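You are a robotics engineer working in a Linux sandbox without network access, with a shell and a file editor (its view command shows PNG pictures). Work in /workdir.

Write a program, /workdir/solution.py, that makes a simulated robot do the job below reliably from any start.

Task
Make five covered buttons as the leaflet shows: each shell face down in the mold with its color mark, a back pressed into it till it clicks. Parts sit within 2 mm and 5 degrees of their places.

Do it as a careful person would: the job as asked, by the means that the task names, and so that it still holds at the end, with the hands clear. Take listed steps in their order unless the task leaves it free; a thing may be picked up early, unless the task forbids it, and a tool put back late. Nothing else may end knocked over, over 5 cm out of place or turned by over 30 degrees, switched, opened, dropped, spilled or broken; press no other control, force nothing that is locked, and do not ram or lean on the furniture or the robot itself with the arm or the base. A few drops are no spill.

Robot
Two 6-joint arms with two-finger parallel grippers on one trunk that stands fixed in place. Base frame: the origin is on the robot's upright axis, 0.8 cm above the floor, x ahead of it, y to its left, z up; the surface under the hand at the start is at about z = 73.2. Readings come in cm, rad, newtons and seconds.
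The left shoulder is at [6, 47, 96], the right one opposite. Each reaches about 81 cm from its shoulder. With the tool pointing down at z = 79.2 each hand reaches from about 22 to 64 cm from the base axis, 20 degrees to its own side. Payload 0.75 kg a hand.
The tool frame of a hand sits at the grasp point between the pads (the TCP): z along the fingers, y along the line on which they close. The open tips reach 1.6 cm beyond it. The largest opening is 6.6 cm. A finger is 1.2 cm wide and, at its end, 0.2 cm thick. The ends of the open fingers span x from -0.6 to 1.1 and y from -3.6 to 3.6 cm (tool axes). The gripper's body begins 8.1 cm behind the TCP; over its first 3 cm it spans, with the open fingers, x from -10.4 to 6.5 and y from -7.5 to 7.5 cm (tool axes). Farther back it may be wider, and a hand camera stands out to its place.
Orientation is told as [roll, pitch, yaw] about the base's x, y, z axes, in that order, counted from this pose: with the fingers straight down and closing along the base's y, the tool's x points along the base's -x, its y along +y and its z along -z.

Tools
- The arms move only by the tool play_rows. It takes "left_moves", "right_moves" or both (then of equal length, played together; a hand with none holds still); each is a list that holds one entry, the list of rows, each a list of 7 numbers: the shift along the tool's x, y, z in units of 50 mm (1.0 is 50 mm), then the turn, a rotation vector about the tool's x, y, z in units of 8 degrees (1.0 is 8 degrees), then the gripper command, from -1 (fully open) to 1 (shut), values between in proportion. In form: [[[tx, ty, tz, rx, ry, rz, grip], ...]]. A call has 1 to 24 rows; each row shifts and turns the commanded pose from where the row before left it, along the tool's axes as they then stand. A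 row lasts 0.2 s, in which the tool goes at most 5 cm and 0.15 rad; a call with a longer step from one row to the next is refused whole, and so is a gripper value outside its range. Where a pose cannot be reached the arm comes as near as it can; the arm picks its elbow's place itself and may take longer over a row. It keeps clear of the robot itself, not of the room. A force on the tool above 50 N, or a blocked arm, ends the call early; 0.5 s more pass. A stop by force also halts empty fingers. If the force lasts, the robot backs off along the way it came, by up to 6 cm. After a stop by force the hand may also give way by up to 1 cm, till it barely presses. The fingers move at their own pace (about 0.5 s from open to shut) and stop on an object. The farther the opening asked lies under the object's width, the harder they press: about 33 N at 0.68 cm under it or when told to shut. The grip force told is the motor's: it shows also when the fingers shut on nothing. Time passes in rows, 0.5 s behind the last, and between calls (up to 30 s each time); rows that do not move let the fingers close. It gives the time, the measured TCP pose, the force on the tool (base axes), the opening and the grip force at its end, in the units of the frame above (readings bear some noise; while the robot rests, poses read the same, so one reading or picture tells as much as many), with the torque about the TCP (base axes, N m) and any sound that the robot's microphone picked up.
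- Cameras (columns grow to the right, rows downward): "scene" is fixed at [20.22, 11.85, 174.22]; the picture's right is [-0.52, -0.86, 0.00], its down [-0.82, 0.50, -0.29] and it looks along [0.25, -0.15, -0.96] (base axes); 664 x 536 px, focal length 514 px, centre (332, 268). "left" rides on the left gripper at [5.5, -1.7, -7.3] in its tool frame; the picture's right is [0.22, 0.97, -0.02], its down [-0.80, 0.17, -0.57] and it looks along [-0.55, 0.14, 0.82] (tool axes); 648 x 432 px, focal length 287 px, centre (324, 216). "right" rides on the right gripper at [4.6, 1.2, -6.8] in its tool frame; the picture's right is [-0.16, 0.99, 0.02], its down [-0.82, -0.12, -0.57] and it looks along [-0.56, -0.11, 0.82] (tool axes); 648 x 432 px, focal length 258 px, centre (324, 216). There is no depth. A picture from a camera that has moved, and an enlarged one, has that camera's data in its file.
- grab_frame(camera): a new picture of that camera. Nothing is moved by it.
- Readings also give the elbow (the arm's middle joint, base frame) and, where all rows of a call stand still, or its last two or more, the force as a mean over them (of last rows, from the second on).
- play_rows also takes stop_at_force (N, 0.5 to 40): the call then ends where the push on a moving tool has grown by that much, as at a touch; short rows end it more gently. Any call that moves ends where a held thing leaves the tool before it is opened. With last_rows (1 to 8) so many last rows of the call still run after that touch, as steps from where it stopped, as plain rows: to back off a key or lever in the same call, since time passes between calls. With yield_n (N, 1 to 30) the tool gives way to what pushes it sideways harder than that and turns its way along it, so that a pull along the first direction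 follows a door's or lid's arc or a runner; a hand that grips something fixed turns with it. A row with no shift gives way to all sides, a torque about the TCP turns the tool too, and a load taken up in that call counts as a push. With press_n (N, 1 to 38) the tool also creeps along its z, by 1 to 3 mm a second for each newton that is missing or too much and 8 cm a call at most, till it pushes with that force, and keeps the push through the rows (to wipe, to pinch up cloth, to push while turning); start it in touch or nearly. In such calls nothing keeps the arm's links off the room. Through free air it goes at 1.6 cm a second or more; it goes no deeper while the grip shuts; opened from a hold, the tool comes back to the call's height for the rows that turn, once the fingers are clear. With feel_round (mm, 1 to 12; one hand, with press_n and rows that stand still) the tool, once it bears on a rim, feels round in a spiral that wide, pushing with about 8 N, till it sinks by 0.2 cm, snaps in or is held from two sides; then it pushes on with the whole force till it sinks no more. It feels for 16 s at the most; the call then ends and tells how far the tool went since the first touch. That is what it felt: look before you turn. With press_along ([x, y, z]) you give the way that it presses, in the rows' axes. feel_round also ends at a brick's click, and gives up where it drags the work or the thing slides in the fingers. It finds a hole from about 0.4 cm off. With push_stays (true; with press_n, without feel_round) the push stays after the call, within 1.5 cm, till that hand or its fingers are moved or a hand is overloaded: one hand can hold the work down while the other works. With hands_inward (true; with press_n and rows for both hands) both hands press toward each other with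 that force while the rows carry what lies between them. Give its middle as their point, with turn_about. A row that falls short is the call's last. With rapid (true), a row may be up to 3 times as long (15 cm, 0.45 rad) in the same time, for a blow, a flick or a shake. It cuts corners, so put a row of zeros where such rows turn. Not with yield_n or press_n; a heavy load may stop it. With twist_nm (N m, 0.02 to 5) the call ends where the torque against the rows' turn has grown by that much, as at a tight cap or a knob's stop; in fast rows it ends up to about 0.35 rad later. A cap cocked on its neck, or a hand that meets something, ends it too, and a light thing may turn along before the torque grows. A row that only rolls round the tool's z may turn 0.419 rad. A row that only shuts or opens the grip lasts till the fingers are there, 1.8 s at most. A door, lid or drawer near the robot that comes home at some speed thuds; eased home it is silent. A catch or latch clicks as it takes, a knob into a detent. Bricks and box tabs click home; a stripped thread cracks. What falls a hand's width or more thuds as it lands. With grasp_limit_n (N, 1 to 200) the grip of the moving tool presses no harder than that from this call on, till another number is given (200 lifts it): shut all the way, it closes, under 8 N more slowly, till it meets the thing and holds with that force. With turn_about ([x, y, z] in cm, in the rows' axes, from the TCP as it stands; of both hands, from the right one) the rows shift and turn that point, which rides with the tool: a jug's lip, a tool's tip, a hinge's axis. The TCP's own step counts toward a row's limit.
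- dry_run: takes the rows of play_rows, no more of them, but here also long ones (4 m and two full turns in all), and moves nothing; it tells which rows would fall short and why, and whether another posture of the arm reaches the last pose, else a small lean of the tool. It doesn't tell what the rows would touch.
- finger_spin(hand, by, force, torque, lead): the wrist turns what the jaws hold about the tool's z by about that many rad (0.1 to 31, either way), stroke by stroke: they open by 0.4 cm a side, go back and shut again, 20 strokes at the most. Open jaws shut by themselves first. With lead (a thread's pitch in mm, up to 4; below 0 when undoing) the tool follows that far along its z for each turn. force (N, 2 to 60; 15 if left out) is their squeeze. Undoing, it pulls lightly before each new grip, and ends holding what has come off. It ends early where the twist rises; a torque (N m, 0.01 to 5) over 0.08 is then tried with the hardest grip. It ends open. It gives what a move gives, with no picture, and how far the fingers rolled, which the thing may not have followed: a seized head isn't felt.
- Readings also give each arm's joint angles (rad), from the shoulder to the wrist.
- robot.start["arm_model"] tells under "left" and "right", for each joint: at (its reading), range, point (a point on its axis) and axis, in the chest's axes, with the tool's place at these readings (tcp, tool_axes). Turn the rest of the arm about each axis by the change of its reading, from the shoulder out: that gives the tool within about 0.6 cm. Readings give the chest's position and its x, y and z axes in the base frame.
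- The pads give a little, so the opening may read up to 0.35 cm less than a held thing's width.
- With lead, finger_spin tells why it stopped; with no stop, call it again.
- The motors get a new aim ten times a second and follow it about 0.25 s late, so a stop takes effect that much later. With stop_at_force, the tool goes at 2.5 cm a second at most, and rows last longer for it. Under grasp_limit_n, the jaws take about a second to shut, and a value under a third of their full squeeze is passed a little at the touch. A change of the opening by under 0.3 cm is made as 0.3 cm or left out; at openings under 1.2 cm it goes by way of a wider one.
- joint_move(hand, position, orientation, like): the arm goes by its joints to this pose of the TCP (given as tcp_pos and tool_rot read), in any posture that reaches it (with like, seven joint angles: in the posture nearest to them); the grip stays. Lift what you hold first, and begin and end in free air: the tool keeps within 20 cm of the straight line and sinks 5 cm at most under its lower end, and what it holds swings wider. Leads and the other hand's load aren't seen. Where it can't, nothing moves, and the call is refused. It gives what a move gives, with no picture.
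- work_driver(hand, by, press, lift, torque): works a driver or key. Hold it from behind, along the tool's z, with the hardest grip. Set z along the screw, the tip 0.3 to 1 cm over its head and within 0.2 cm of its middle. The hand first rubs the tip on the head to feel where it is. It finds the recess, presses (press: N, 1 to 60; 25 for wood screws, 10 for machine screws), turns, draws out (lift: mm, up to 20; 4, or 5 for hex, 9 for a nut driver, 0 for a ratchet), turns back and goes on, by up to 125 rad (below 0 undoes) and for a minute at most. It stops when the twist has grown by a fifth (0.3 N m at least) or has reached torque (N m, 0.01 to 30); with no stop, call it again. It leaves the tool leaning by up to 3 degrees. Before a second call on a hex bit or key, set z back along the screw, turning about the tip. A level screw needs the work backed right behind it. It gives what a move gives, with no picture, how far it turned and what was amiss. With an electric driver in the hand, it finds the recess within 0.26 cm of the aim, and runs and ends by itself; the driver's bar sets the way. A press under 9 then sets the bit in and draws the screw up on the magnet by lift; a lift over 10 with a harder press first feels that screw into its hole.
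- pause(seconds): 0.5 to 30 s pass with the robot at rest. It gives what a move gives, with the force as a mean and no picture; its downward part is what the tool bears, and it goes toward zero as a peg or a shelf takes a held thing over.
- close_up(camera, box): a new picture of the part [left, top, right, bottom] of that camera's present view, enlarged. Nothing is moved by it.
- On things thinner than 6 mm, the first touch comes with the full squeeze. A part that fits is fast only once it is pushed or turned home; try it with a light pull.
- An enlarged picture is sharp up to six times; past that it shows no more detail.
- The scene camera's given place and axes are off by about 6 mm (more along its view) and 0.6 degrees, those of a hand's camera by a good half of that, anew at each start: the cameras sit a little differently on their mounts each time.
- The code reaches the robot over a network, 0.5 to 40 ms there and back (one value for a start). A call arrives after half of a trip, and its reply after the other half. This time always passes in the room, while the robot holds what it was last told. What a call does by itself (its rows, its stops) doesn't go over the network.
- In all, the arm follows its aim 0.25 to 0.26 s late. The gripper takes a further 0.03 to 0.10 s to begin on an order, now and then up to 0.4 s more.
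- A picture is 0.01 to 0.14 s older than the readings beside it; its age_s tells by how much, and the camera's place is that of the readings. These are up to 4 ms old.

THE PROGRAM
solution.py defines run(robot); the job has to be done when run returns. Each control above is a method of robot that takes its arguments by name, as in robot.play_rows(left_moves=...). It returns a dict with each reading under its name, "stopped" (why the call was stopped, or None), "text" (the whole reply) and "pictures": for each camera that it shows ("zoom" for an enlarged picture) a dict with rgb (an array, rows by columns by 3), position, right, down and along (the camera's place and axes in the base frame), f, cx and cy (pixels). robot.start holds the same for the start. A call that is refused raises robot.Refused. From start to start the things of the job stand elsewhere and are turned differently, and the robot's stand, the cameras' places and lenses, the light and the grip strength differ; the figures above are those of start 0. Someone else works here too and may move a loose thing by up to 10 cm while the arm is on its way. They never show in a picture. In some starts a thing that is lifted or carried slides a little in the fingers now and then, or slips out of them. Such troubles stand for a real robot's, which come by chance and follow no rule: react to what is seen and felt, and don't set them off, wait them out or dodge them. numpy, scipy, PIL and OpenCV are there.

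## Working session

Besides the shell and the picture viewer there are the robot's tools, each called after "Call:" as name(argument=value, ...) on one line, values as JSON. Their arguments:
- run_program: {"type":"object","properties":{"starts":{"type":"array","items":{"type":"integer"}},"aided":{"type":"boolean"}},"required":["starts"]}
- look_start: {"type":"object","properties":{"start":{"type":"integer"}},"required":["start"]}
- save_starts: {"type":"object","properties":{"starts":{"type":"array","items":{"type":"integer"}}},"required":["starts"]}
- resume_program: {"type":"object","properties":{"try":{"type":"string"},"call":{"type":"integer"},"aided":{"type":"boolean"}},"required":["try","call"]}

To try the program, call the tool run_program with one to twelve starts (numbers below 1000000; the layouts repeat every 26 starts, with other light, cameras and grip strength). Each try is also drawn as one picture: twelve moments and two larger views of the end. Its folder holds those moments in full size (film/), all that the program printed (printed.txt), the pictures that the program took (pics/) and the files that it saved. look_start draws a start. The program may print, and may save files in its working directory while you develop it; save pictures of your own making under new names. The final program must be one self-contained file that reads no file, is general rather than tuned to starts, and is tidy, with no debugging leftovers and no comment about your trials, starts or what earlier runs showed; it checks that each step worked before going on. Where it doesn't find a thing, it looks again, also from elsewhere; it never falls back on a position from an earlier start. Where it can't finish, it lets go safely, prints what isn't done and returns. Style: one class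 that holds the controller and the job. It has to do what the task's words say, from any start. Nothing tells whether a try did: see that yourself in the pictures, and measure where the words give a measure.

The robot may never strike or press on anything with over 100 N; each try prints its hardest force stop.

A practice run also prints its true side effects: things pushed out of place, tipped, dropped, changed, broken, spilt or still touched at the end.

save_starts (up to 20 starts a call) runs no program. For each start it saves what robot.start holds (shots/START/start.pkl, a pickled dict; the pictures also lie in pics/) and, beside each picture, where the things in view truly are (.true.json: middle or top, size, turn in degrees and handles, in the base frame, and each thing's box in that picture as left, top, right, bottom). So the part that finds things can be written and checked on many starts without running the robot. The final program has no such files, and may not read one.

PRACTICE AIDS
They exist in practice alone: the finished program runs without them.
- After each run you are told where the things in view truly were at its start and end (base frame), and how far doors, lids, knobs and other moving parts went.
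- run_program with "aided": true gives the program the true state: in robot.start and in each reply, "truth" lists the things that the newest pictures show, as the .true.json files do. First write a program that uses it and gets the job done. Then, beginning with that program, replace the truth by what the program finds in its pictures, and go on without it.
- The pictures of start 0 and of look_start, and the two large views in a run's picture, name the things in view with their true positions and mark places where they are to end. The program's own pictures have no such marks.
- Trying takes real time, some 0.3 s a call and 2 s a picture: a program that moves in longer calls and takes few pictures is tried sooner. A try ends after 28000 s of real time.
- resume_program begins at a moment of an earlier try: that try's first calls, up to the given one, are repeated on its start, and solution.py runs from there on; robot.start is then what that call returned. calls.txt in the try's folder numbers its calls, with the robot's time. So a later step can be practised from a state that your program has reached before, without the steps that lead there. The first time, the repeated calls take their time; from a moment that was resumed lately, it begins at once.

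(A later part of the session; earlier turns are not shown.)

View /tmp/m.png

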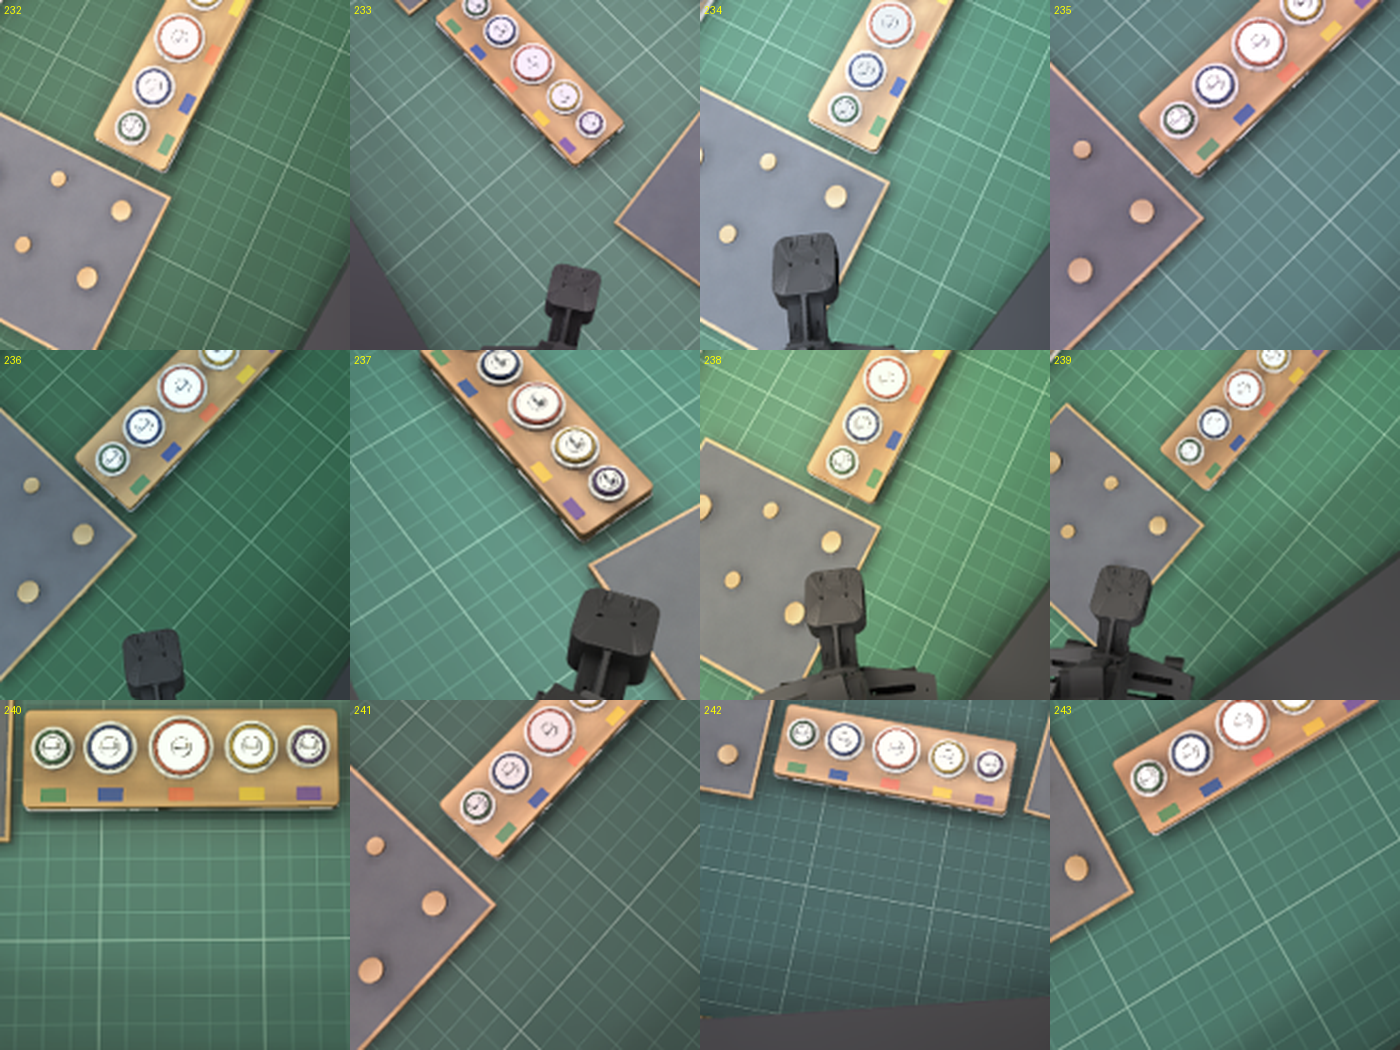

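Call:
run_program(starts=[244,245,246,247,248,249,250,251,252,253,254,255])

```text
start 244: the program ran to its end; ended at 394 s after 413 calls; force stops 0; side effects: none; picture: runs/049_start244/film.png
truly, at the start (base frame, cm): mold block middle [44.8, -10.7, 75.7], turned -87.0 degrees; button shell middle [49.3, 17.9, 76.5], turned -87.0 degrees; button shell middle [41.1, 9.3, 76.5], turned -87.0 degrees; button shell middle [57.9, 13.4, 76.5], turned -87.0 degrees; button shell middle [40.7, 17.5, 76.5], turned -87.0 degrees; button shell middle [49.7, 9.7, 76.5], turned -87.0 degrees; small button back middle [50.2, -43.5, 75.9], turned -22.0 degrees; medium button back middle [43.3, -45.5, 75.9], turned -46.0 degrees; large button back middle [60.6, -34.1, 75.9], turned -101.0 degrees; medium button back middle [55.7, -46.0, 75.9], turned -136.0 degrees; small button back middle [37.5, -28.3, 74.9], turned 138.0 degrees; shell board middle [49.0, 16.0, 75.1], turned -87.0 degrees; backs board middle [52.5, -37.5, 74.8], turned -86.0 degrees
truly, at the end (base frame, cm): mold block middle [44.8, -10.7, 75.7], turned -87.0 degrees; button shell middle [45.1, 0.8, 77.1], turned -112.0 degrees; button shell middle [45.4, -4.4, 77.1], turned -56.0 degrees; button shell middle [45.6, -10.7, 77.1], turned -76.0 degrees; button shell middle [46.0, -17.0, 77.1], turned -130.0 degrees; button shell middle [46.2, -22.1, 77.1], turned 156.0 degrees; small button back middle [46.2, -22.1, 77.9], turned 93.0 degrees; medium button back middle [45.4, -4.4, 77.9], turned 92.0 degrees; large button back middle [45.6, -10.7, 77.9], turned -87.0 degrees; medium button back middle [46.0, -17.0, 77.9], turned -88.0 degrees; small button back middle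 [45.1, 0.8, 77.9], turned -88.0 degrees; folded yellow t-shirt middle [46.1, 45.0, 77.4], turned -86.0 degrees; folded yellow t-shirt middle [47.1, 45.4, 75.3], turned -89.0 degrees; backs board middle [52.5, -37.5, 74.8], turned -86.0 degrees; shell board middle [49.0, 16.0, 75.1], turned -87.0 degrees
All five buttons are made.

start 245: the program ran to its end; ended at 504 s after 516 calls; force stops 0; side effects: none; picture: runs/049_start245/film.png
truly, at the start (base frame, cm): mold block middle [45.5, 0.9, 76.5], turned -85.0 degrees; button shell middle [49.1, 29.5, 77.3], turned 40.0 degrees; button shell middle [41.6, 21.1, 77.3], turned -85.0 degrees; button shell middle [57.3, 25.5, 77.3], turned -85.0 degrees; button shell middle [40.9, 28.8, 77.3], turned -85.0 degrees; button shell middle [49.7, 21.8, 77.3], turned -85.0 degrees; small button back middle [40.4, -33.6, 75.6], turned 76.0 degrees; medium button back middle [47.9, -33.1, 76.6], turned 145.0 degrees; large button back middle [55.2, -32.1, 76.6], turned 128.0 degrees; medium button back middle [41.7, -17.8, 76.6], turned -116.0 degrees; small button back middle [63.8, -29.1, 76.6], turned -110.0 degrees; backs board middle [53.2, -25.1, 75.4], turned -85.0 degrees; shell board middle [48.8, 27.7, 75.8], turned -85.0 degrees
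truly, at the end (base frame, cm): mold block middle [45.5, 0.9, 76.5], turned -85.0 degrees; button shell middle [45.4, 12.5, 77.8], turned 18.0 degrees; button shell middle [45.8, 7.4, 77.8], turned -80.0 degrees; button shell middle [46.3, 0.9, 77.8], turned -118.0 degrees; button shell middle [46.9, -5.4, 77.8], turned 158.0 degrees; button shell middle [47.3, -10.7, 77.8], turned 167.0 degrees; small button back middle [47.3, -10.7, 78.7], turned 95.0 degrees; medium button back middle [46.9, -5.4, 78.7], turned -86.0 degrees; large button back middle [46.3, 0.9, 78.7], turned -82.0 degrees; medium button back middle [45.8, 7.4, 78.7], turned -85.0 degrees; small button back middle [45.4, 12.5, 78.7], turned -85.0 degrees; shell board middle [48.8, 27.7, 75.8], turned -85.0 degrees; folded yellow t-shirt middle [45.0, 56.5, 78.1], turned -84.0 degrees; backs board middle [53.2, -25.1, 75.4], turned -85.0 degrees; folded yellow t-shirt middle [45.9, 57.0, 75.9], turned -87.0 degrees
Trying again: the back does not click
All five buttons are made.

start 246: the program ran to its end; ended at 495 s after 489 calls; force stops 0; side effects: none; picture: runs/049_start246/film.png
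truly, at the start (base frame, cm): mold block middle [49.1, 4.9, 75.1], turned -93.0 degrees; button shell middle [56.6, 32.8, 75.9], turned -93.0 degrees; button shell middle [47.9, 25.1, 75.9], turned -93.0 degrees; button shell middle [64.1, 27.5, 75.9], turned -93.0 degrees; button shell middle [48.4, 33.3, 75.9], turned -93.0 degrees; button shell middle [56.1, 24.7, 75.9], turned -93.0 degrees; small button back middle [46.9, -33.2, 75.4], turned -2.0 degrees; medium button back middle [42.2, -23.2, 75.4], turned 30.0 degrees; large button back middle [62.1, -24.0, 75.4], turned -115.0 degrees; medium button back middle [40.9, -27.7, 75.4], turned 87.0 degrees; small button back middle [53.7, -31.5, 75.4], turned 49.0 degrees; backs board middle [53.3, -25.5, 74.3], turned -100.0 degrees; shell board middle [56.1, 31.0, 74.6], turned -93.0 degrees
truly, at the end (base frame, cm): mold block middle [49.1, 4.9, 75.1], turned -93.0 degrees; button shell middle [50.5, 15.2, 76.4], turned -120.0 degrees; button shell middle [50.1, 10.6, 76.4], turned -122.0 degrees; button shell middle [49.9, 4.9, 76.4], turned -126.0 degrees; button shell middle [49.5, -1.0, 76.4], turned -179.0 degrees; button shell middle [49.2, -5.7, 76.4], turned 171.0 degrees; small button back middle [50.5, 15.2, 77.1], turned 87.0 degrees; medium button back middle [50.1, 10.6, 77.1], turned 86.0 degrees; large button back middle [49.9, 4.9, 77.1], turned -94.0 degrees; medium button back middle [49.5, -1.0, 77.1], turned 87.0 degrees; small button back middle [49.2, -5.7, 77.1], turned 87.0 degrees; backs board middle [53.2, -25.5, 74.3], turned -100.0 degrees; shell board middle [56.1, 31.0, 74.6], turned -93.0 degrees; folded yellow t-shirt middle [56.2, 60.1, 76.9], turned -92.0 degrees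; folded yellow t-shirt middle [57.3, 60.4, 74.8], turned -95.0 degrees
Trying again: a small back is not where it was
All five buttons are made.

start 247: the program ran to its end; ended at 486 s after 499 calls; force stops 0; side effects: none; picture: runs/049_start247/film.png
truly, at the start (base frame, cm): mold block middle [48.3, 1.0, 75.3], turned -82.0 degrees; button shell middle [50.1, 29.9, 76.0], turned -82.0 degrees; button shell middle [43.2, 20.6, 76.0], turned -82.0 degrees; button shell middle [58.5, 26.1, 76.0], turned -82.0 degrees; button shell middle [42.1, 28.7, 76.0], turned -82.0 degrees; button shell middle [51.3, 21.7, 76.0], turned -82.0 degrees; small button back middle [49.1, -33.1, 75.5], turned 48.0 degrees; medium button back middle [59.0, -33.6, 75.5], turned 43.0 degrees; large button back middle [64.9, -20.5, 75.5], turned -97.0 degrees; medium button back middle [42.6, -19.4, 74.5], turned 117.0 degrees; small button back middle [71.4, -24.2, 74.5], turned -172.0 degrees; shell board middle [50.0, 28.0, 74.7], turned -82.0 degrees
truly, at the end (base frame, cm): mold block middle [48.3, 1.0, 75.3], turned -82.0 degrees; button shell middle [47.5, 12.3, 76.7], turned -102.0 degrees; button shell middle [48.2, 7.3, 76.7], turned -100.0 degrees; button shell middle [49.0, 1.0, 76.7], turned -109.0 degrees; button shell middle [50.0, -5.1, 76.7], turned 1.0 degrees; button shell middle [50.8, -10.1, 76.7], turned -134.0 degrees; small button back middle [50.8, -10.1, 77.5], turned 98.0 degrees; medium button back middle [50.0, -5.1, 77.5], turned 97.0 degrees; large button back middle [49.0, 1.0, 77.5], turned -82.0 degrees; medium button back middle [48.2, 7.3, 77.5], turned 99.0 degrees; small button back middle [47.5,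 12.3, 77.5], turned -82.0 degrees; shell board middle [50.0, 28.0, 74.7], turned -82.0 degrees; folded yellow t-shirt middle [44.4, 56.5, 77.0], turned -81.0 degrees; folded yellow t-shirt middle [45.4, 57.0, 74.9], turned -83.0 degrees; backs board middle [57.5, -24.5, 74.4], turned -82.0 degrees
All five buttons are made.

start 248: the program ran to its end; ended at 449 s after 456 calls; force stops 0; side effects: none; picture: runs/049_start248/film.png
truly, at the start (base frame, cm): mold block middle [43.7, -3.7, 75.8], turned -83.0 degrees; button shell middle [47.8, 25.2, 76.5], turned -83.0 degrees; button shell middle [40.1, 16.7, 76.5], turned -83.0 degrees; button shell middle [56.6, 21.7, 76.5], turned -83.0 degrees; button shell middle [39.2, 24.2, 76.5], turned -83.0 degrees; button shell middle [48.7, 17.7, 76.5], turned -83.0 degrees; small button back middle [59.0, -37.4, 76.0], turned 131.0 degrees; medium button back middle [45.4, -35.1, 76.0], turned 116.0 degrees; large button back middle [61.5, -25.4, 76.0], turned -98.0 degrees; medium button back middle [42.7, -26.4, 76.0], turned 130.0 degrees; small button back middle [57.3, -33.2, 76.0], turned -105.0 degrees; backs board middle [53.8, -29.1, 74.9], turned -83.0 degrees; shell board middle [47.6, 23.5, 75.2], turned -83.0 degrees
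truly, at the end (base frame, cm): mold block middle [43.7, -3.7, 75.8], turned -83.0 degrees; button shell middle [43.1, 6.8, 77.0], turned -91.0 degrees; button shell middle [43.7, 2.2, 77.0], turned -96.0 degrees; button shell middle [44.5, -3.6, 77.0], turned -99.0 degrees; button shell middle [45.3, -9.4, 77.0], turned 0.0 degrees; button shell middle [45.8, -14.0, 77.0], turned -148.0 degrees; small button back middle [45.8, -14.0, 77.8], turned -83.0 degrees; medium button back middle [45.3, -9.4, 77.8], turned -82.0 degrees; large button back middle [44.5, -3.6, 77.8], turned -79.0 degrees; medium button back middle [43.7, 2.2, 77.8], turned -84.0 degrees; small button back middle [43.1, 6.8, 77.8], turned -81.0 degrees; folded yellow t-shirt middle [42.8, 52.2, 77.6], turned -82.0 degrees; shell board middle [47.6, 23.5, 75.2], turned -83.0 degrees; folded yellow t-shirt middle [43.7, 52.7, 75.4], turned -85.0 degrees; backs board middle [53.8, -29.1, 74.9], turned -83.0 degrees
All five buttons are made.

start 249: the program ran to its end; ended at 2051 s after 1126 calls; force stops 0; side effects: none; picture: runs/049_start249/film.png
truly, at the start (base frame, cm): mold block middle [55.4, 4.1, 74.9], turned -86.0 degrees; button shell middle [59.1, 32.8, 75.7], turned -86.0 degrees; button shell middle [50.9, 24.1, 75.7], turned -86.0 degrees; button shell middle [68.0, 28.7, 75.7], turned -86.0 degrees; button shell middle [50.5, 32.9, 75.7], turned -91.0 degrees; button shell middle [59.7, 24.8, 75.7], turned -86.0 degrees; small button back middle [48.5, -14.4, 74.1], turned 166.0 degrees; medium button back middle [54.3, -29.4, 75.1], turned 178.0 degrees; large button back middle [66.0, -30.2, 75.1], turned 56.0 degrees; medium button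 back middle [55.8, -16.0, 75.1], turned -76.0 degrees; small button back middle [53.4, -25.6, 75.1], turned 134.0 degrees; shell board middle [58.8, 31.0, 74.4], turned -86.0 degrees
truly, at the end (base frame, cm): mold block middle [55.4, 4.1, 74.9], turned -86.0 degrees; button shell middle [55.3, 14.6, 76.1], turned -102.0 degrees; button shell middle [55.7, 9.9, 76.1], turned -96.0 degrees; button shell middle [56.2, 4.1, 76.1], turned -103.0 degrees; button shell middle [56.6, -1.6, 76.1], turned 144.0 degrees; button shell middle [56.9, -6.1, 76.1], turned -125.0 degrees; small button back middle [55.3, 14.6, 76.9], turned -85.0 degrees; medium button back middle [49.4, -1.8, 74.2], turned 130.0 degrees; large button back middle [56.2, 4.1, 76.9], turned 93.0 degrees; medium button back middle [55.7, 9.9, 76.9], turned -86.0 degrees; small button back middle [56.9, -6.1, 76.9], turned 87.0 degrees; shell board middle [58.8, 31.0, 74.4], turned -86.0 degrees; folded yellow t-shirt middle [55.1, 59.8, 76.6], turned -84.0 degrees; folded yellow t-shirt middle [56.0, 60.3, 74.5], turned -87.0 degrees; backs board middle [63.9, -21.2, 74.0], turned -86.0 degrees
Trying again: the right arm did not get there: stopped in row 14 (right hand): the held thing left the tool; the commanded pose is now the measured one
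Trying again: a medium back slipped out of the fingers
Trying again: a medium back is not to be found
Trying again: a medium back is not where it was
Trying again: a medium back is not to be found
Giving up: a medium back does not get to its seat
Trying again: a medium back is not to be found
Trying again: a medium back is not to be found
Trying again: a medium back is not to be found
Giving up: a medium back does not get to its seat
Not done: a medium button lacks its back.

start 250: the program ran to its end; ended at 524 s after 541 calls; force stops 0; side effects: none; picture: runs/049_start250/film.png
truly, at the start (base frame, cm): mold block middle [52.8, -0.6, 76.4], turned -93.0 degrees; button shell middle [60.2, 27.3, 77.1], turned -93.0 degrees; button shell middle [51.4, 19.9, 77.1], turned -93.0 degrees; button shell middle [67.9, 22.2, 77.1], turned -93.0 degrees; button shell middle [51.8, 27.7, 77.1], turned -93.0 degrees; button shell middle [59.8, 19.5, 77.1], turned -93.0 degrees; small button back middle [43.1, -23.9, 75.5], turned 172.0 degrees; medium button back middle [53.6, -37.7, 76.1], turned -79.0 degrees; large button back middle [65.2, -25.0, 76.5], turned -108.0 degrees; medium button back middle [49.2, -21.2, 76.5], turned -83.0 degrees; small button back middle [62.6, -35.8, 76.5], turned -57.0 degrees; shell board middle [59.7, 25.5, 75.7], turned -93.0 degrees
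truly, at the end (base frame, cm): mold block middle [52.8, -0.6, 76.4], turned -93.0 degrees; button shell middle [54.2, 11.1, 77.7], turned -113.0 degrees; button shell middle [53.9, 5.9, 77.7], turned -107.0 degrees; button shell middle [53.5, -0.7, 77.7], turned -135.0 degrees; button shell middle [53.2, -7.2, 77.7], turned -147.0 degrees; button shell middle [52.9, -12.5, 77.7], turned -148.0 degrees; small button back middle [54.2, 11.1, 78.6], turned -93.0 degrees; medium button back middle [53.2, -7.2, 78.6], turned 87.0 degrees; large button back middle [53.5, -0.7, 78.6], turned -93.0 degrees; medium button back middle [53.9, 5.9, 78.6], turned -92.0 degrees; small button back middle [52.9, -12.5, 78.6], turned 87.0 degrees; backs board middle [56.8, -27.4, 75.3], turned -93.0 degrees; shell board middle [59.7, 25.5, 75.7], turned -93.0 degrees; folded yellow t-shirt middle [60.8, 55.0, 75.8], turned -95.0 degrees
All five buttons are made.

start 251: the program ran to its end; ended at 489 s after 493 calls; force stops 0; side effects: none; picture: runs/049_start251/film.png
truly, at the start (base frame, cm): mold block middle [46.8, 0.9, 74.6], turned -85.0 degrees; button shell middle [50.2, 29.5, 75.3], turned -85.0 degrees; button shell middle [42.3, 21.3, 75.3], turned -85.0 degrees; button shell middle [58.7, 25.8, 75.3], turned -85.0 degrees; button shell middle [41.6, 28.8, 75.3], turned -85.0 degrees; button shell middle [50.8, 22.0, 75.3], turned -85.0 degrees; small button back middle [44.8, -32.7, 74.8], turned -113.0 degrees; medium button back middle [67.3, -13.8, 73.8], turned -9.0 degrees; large button back middle [57.6, -30.8, 74.8], turned -163.0 degrees; medium button back middle [45.8, -20.2, 74.8], turned -70.0 degrees; small button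 back middle [43.1, -24.9, 74.8], turned 81.0 degrees; shell board middle [49.9, 27.8, 74.0], turned -85.0 degrees; backs board middle [54.2, -24.6, 73.7], turned -80.0 degrees
truly, at the end (base frame, cm): mold block middle [46.8, 0.9, 74.6], turned -85.0 degrees; button shell middle [46.5, 12.2, 75.9], turned -104.0 degrees; button shell middle [47.0, 7.2, 75.9], turned -81.0 degrees; button shell middle [47.5, 1.0, 75.9], turned -118.0 degrees; button shell middle [48.1, -5.2, 75.9], turned -4.0 degrees; button shell middle [48.5, -10.1, 75.9], turned -152.0 degrees; small button back middle [48.5, -10.1, 76.8], turned -85.0 degrees; medium button back middle [48.1, -5.2, 76.8], turned 97.0 degrees; large button back middle [47.5, 1.0, 76.8], turned -85.0 degrees; medium button back middle [47.0, 7.2, 76.8], turned -84.0 degrees; small button back middle [46.5, 12.2, 76.8], turned 94.0 degrees; shell board middle [49.9, 27.8, 74.0], turned -85.0 degrees; folded yellow t-shirt middle [45.8, 56.6, 76.3], turned -84.0 degrees; backs board middle [54.1, -24.6, 73.7], turned -80.0 degrees; folded yellow t-shirt middle [46.8, 57.1, 74.2], turned -86.0 degrees
Trying again: a small back is not where it was
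All five buttons are made.

start 252: the program ran to its end; ended at 457 s after 468 calls; force stops 0; side effects: none; picture: runs/049_start252/film.png
truly, at the start (base frame, cm): mold block middle [48.0, -11.1, 76.3], turned -104.0 degrees; button shell middle [60.6, 15.1, 77.0], turned -104.0 degrees; button shell middle [50.6, 8.7, 77.0], turned -104.0 degrees; button shell middle [66.9, 8.2, 77.0], turned -104.0 degrees; button shell middle [52.6, 17.1, 77.0], turned 49.0 degrees; button shell middle [58.5, 6.7, 77.0], turned -104.0 degrees; small button back middle [36.6, -32.9, 76.5], turned -4.0 degrees; medium button back middle [48.8, -32.5, 76.5], turned -79.0 degrees; large button back middle [39.9, -45.2, 76.5], turned -7.0 degrees; medium button back middle [37.3, -28.6, 76.5], turned -33.0 degrees; small button back middle [43.1, -45.8, 76.5], turned -62.0 degrees; backs board middle [47.0, -38.1, 75.5], turned -104.0 degrees; folded yellow t-shirt middle [65.3, 41.9, 78.1], turned -103.0 degrees; folded yellow t-shirt middle [66.3, 42.0, 76.0], turned -105.0 degrees; button leaflet middle [78.0, -20.2, 88.4], turned -107.0 degrees; napkin middle [69.9, -60.4, 77.2], its own corners [[62.1, -59.6, 75.0], [69.8, -51.6, 75.0], [68.6, -59.1, 82.9], [68.0, -72.6, 75.0]], 23% lying open
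truly, at the end (base frame, cm): mold block middle [48.0, -11.1, 76.3], turned -104.0 degrees; button shell middle [51.2, -1.2, 77.5], turned -132.0 degrees; button shell middle [50.1, -5.8, 77.5], turned -130.0 degrees; button shell middle [48.7, -11.3, 77.5], turned -132.0 degrees; button shell middle [47.3, -16.9, 77.5], turned -11.0 degrees; button shell middle [46.2, -21.3, 77.5], turned 164.0 degrees; small button back middle [51.2, -1.2, 78.3], turned -107.0 degrees; medium button back middle [47.3, -16.9, 78.3], turned -104.0 degrees; large button back middle [48.7, -11.3, 78.3], turned 75.0 degrees; medium button back middle [50.1, -5.8, 78.3], turned 76.0 degrees; small button back middle [46.2, -21.3, 78.3], turned 76.0 degrees; backs board middle [47.0, -38.1, 75.5], turned -104.0 degrees; folded yellow t-shirt middle [65.3, 41.9, 78.1], turned -103.0 degrees; shell board middle [59.7, 13.3, 75.7], turned -104.0 degrees; folded yellow t-shirt middle [66.3, 42.0, 76.0], turned -105.0 degrees
All five buttons are made.

start 253: the program ran to its end; ended at 446 s after 448 calls; force stops 0; side effects: none; picture: runs/049_start253/film.png
truly, at the start (base frame, cm): mold block middle [43.5, 8.4, 74.7], turned -81.0 degrees; button shell middle [44.9, 37.3, 75.4], turned -81.0 degrees; button shell middle [38.3, 27.9, 75.4], turned -81.0 degrees; button shell middle [53.2, 33.6, 75.4], turned -81.0 degrees; button shell middle [37.1, 36.1, 75.4], turned -81.0 degrees; button shell middle [46.2, 29.1, 75.4], turned -81.0 degrees; small button back middle [50.8, -24.5, 74.9], turned -19.0 degrees; medium button back middle [52.5, -10.9, 74.9], turned -56.0 degrees; large button back middle [59.1, -21.4, 74.9], turned 172.0 degrees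; medium button back middle [42.4, -14.4, 74.9], turned 76.0 degrees; small button back middle [66.5, -13.3, 73.9], turned -155.0 degrees; backs board middle [53.0, -16.9, 73.8], turned -81.0 degrees; shell board middle [44.8, 35.4, 74.1], turned -81.0 degrees
truly, at the end (base frame, cm): mold block middle [43.4, 8.5, 74.7], turned -81.0 degrees; button shell middle [42.4, 18.9, 75.9], turned -101.0 degrees; button shell middle [43.2, 14.3, 75.9], turned -98.0 degrees; button shell middle [44.1, 8.6, 75.9], turned -117.0 degrees; button shell middle [45.0, 2.9, 75.9], turned 174.0 degrees; button shell middle [45.8, -1.6, 75.9], turned -152.0 degrees; small button back middle [45.8, -1.6, 76.7], turned 99.0 degrees; medium button back middle [43.2, 14.3, 76.7], turned -79.0 degrees; large button back middle [44.1, 8.6, 76.7], turned -81.0 degrees; medium button back middle [45.0, 2.9, 76.7], turned 101.0 degrees; small button back middle [42.4, 18.9, 76.7], turned -81.0 degrees; shell board middle [44.8, 35.4, 74.1], turned -81.0 degrees; folded yellow t-shirt middle [38.9, 63.9, 76.4], turned -80.0 degrees; backs board middle [53.0, -17.0, 73.8], turned -81.0 degrees; folded yellow t-shirt middle [39.8, 64.4, 74.3], turned -82.0 degrees
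All five buttons are made.

start 254: the program ran to its end; ended at 426 s after 436 calls; force stops 0; side effects: none; picture: runs/049_start254/film.png
truly, at the start (base frame, cm): mold block middle [46.6, 0.4, 75.9], turned -95.0 degrees; button shell middle [55.2, 28.0, 76.6], turned -95.0 degrees; button shell middle [46.1, 20.9, 76.6], turned -95.0 degrees; button shell middle [62.6, 22.6, 76.6], turned -95.0 degrees; button shell middle [46.9, 28.8, 76.6], turned -95.0 degrees; button shell middle [54.4, 20.1, 76.6], turned -95.0 degrees; small button back middle [41.8, -27.5, 76.0], turned -95.0 degrees; medium button back middle [47.3, -33.7, 76.0], turned 113.0 degrees; large button back middle [53.4, -35.4, 76.0], turned 43.0 degrees; medium button back middle [37.5, -31.6, 76.0], turned 11.0 degrees; small button back middle [40.3, -20.8, 76.0], turned -37.0 degrees; backs board middle [49.6, -26.5, 74.8], turned -95.0 degrees
truly, at the end (base frame, cm): mold block middle [46.6, 0.4, 75.9], turned -95.0 degrees; button shell middle [48.5, 12.1, 77.3], turned -122.0 degrees; button shell middle [48.0, 6.8, 77.3], turned -107.0 degrees; button shell middle [47.4, 0.3, 77.3], turned -117.0 degrees; button shell middle [46.8, -6.1, 77.3], turned 166.0 degrees; button shell middle [46.3, -11.4, 77.3], turned -56.0 degrees; small button back middle [46.3, -11.4, 78.2], turned -95.0 degrees; medium button back middle [46.8, -6.1, 78.2], turned -96.0 degrees; large button back middle [47.4, 0.3, 78.2], turned 85.0 degrees; medium button back middle [48.0, 6.8, 78.2], turned -95.0 degrees; small button back middle [48.5, 12.1, 78.2], turned 84.0 degrees; backs board middle [49.6, -26.5, 74.8], turned -95.0 degrees; shell board middle [54.6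, 26.3, 75.2], turned -95.0 degrees; folded yellow t-shirt middle [55.8, 55.3, 77.5], turned -94.0 degrees; folded yellow t-shirt middle [56.9, 55.7, 75.3], turned -97.0 degrees
Trying again: a small back is not where it was
All five buttons are made.

start 255: the program ran to its end; ended at 647 s after 643 calls; force stops 0; side effects: none; picture: runs/049_start255/film.png
truly, at the start (base frame, cm): mold block middle [55.6, -3.3, 76.3], turned -82.0 degrees; button shell middle [57.4, 25.5, 77.0], turned -82.0 degrees; button shell middle [50.8, 16.3, 77.0], turned -82.0 degrees; button shell middle [65.5, 21.7, 77.0], turned -82.0 degrees; button shell middle [49.6, 24.4, 77.0], turned -82.0 degrees; button shell middle [58.6, 17.4, 77.0], turned -82.0 degrees; small button back middle [55.8, -28.5, 76.4], turned -106.0 degrees; medium button back middle [72.7, -36.9, 76.4], turned 29.0 degrees; large button back middle [55.6, -36.1, 76.4], turned -67.0 degrees; medium button back middle [65.0, -38.6, 76.4], turned -81.0 degrees; small button back middle [56.0, -20.1, 76.4], turned 94.0 degrees; folded yellow t-shirt middle [51.7, 52.2, 78.0], turned -81.0 degrees; folded yellow t-shirt middle [52.7, 52.7, 75.9], turned -83.0 degrees; backs board middle [66.1, -29.3, 75.4], turned -88.0 degrees
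truly, at the end (base frame, cm): mold block middle [55.6, -3.3, 76.3], turned -82.0 degrees; button shell middle [54.9, 7.3, 77.5], turned -88.0 degrees; button shell middle [55.5, 2.6, 77.5], turned -65.0 degrees; button shell middle [56.4, -3.2, 77.5], turned -69.0 degrees; button shell middle [57.2, -9.0, 77.5], turned -129.0 degrees; button shell middle [58.0, -13.7, 77.5], turned -140.0 degrees; small button back middle [58.0, -13.7, 78.3], turned -82.0 degrees; medium button back middle [57.2, -9.0, 78.3], turned 97.0 degrees; large button back middle [56.4, -3.2, 78.3], turned 99.0 degrees; medium button back middle [55.5, 2.6, 78.3], turned 99.0 degrees; small button back middle [54.9, 7.3, 78.3], turned 99.0 degrees; folded yellow t-shirt middle [51.7, 52.2, 78.0], turned -81.0 degrees; shell board middle [57.3, 23.7, 75.7], turned -82.0 degrees; backs board middle [66.1, -29.3, 75.4], turned -88.0 degrees
Trying again: the right arm did not get there: stopped in row 9 (right hand): the held thing left the tool; the commanded pose is now the measured one
Trying again: a large back slipped out of the fingers
All five buttons are made.
```

```bash
cd /workdir && cat src/*.py | diff - solution.py && echo same && wc -l solution.py src/*.py && ls runs/049_start249 && cat runs/049_start249/printed.txt && ls runs/049_start249/pics | wc -l && tail -40 runs/049_start249/calls.txt
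```

```text
same
  1591 solution.py
    15 src/00_head.py
    46 src/01_const.py
   104 src/10_math.py
    95 src/12_shapes.py
     8 src/15_init.py
   228 src/20_arm.py
   170 src/30_mat.py
   149 src/40_fit.py
   271 src/45_search.py
   152 src/50_plan.py
   345 src/60_job.py
     8 src/90_run.py
  3182 total
calls.txt
film
film.png
pics
printed.txt
solution.py
Trying again: the right arm did not get there: stopped in row 14 (right hand): the held thing left the tool; the commanded pose is now the measured one
Trying again: a medium back slipped out of the fingers
Trying again: a medium back is not to be found
Trying again: a medium back is not where it was
Trying again: a medium back is not to be found
Giving up: a medium back does not get to its seat
Trying again: a medium back is not to be found
Trying again: a medium back is not to be found
Trying again: a medium back is not to be found
Giving up: a medium back does not get to its seat
Not done: a medium button lacks its back.
1338
1087 1945.9 s grab_frame
1088 1947.0 s close_up
1089 1950.3 s close_up
1090 1953.4 s close_up
1091 1956.5 s close_up
1092 1959.7 s close_up
1093 1962.7 s close_up
1094 1963.8 s close_up
1095 1966.3 s close_up
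1096 1968.5 s play_rows
1097 1968.6 s grab_frame
1098 1969.7 s close_up
1099 1973.5 s close_up
1100 1977.3 s close_up
1101 1980.7 s close_up
1102 1983.0 s close_up
1103 1989.4 s play_rows
1104 1989.4 s grab_frame
1105 1990.5 s close_up
1106 1993.5 s close_up
1107 1996.8 s close_up
1108 1999.8 s close_up
1109 2002.8 s close_up
1110 2003.6 s close_up
1111 2006.4 s close_up
1112 2007.3 s close_up
1113 2014.2 s play_rows
1114 2014.2 s grab_frame
1115 2015.4 s close_up
1116 2019.0 s close_up
1117 2022.8 s close_up
1118 2025.0 s close_up
1119 2027.2 s close_up
1120 2032.6 s play_rows
1121 2032.6 s grab_frame
1122 2033.8 s close_up
1123 2037.6 s close_up
1124 2040.8 s close_up
1125 2043.9 s close_up
1126 2050.6 s play_rows
```

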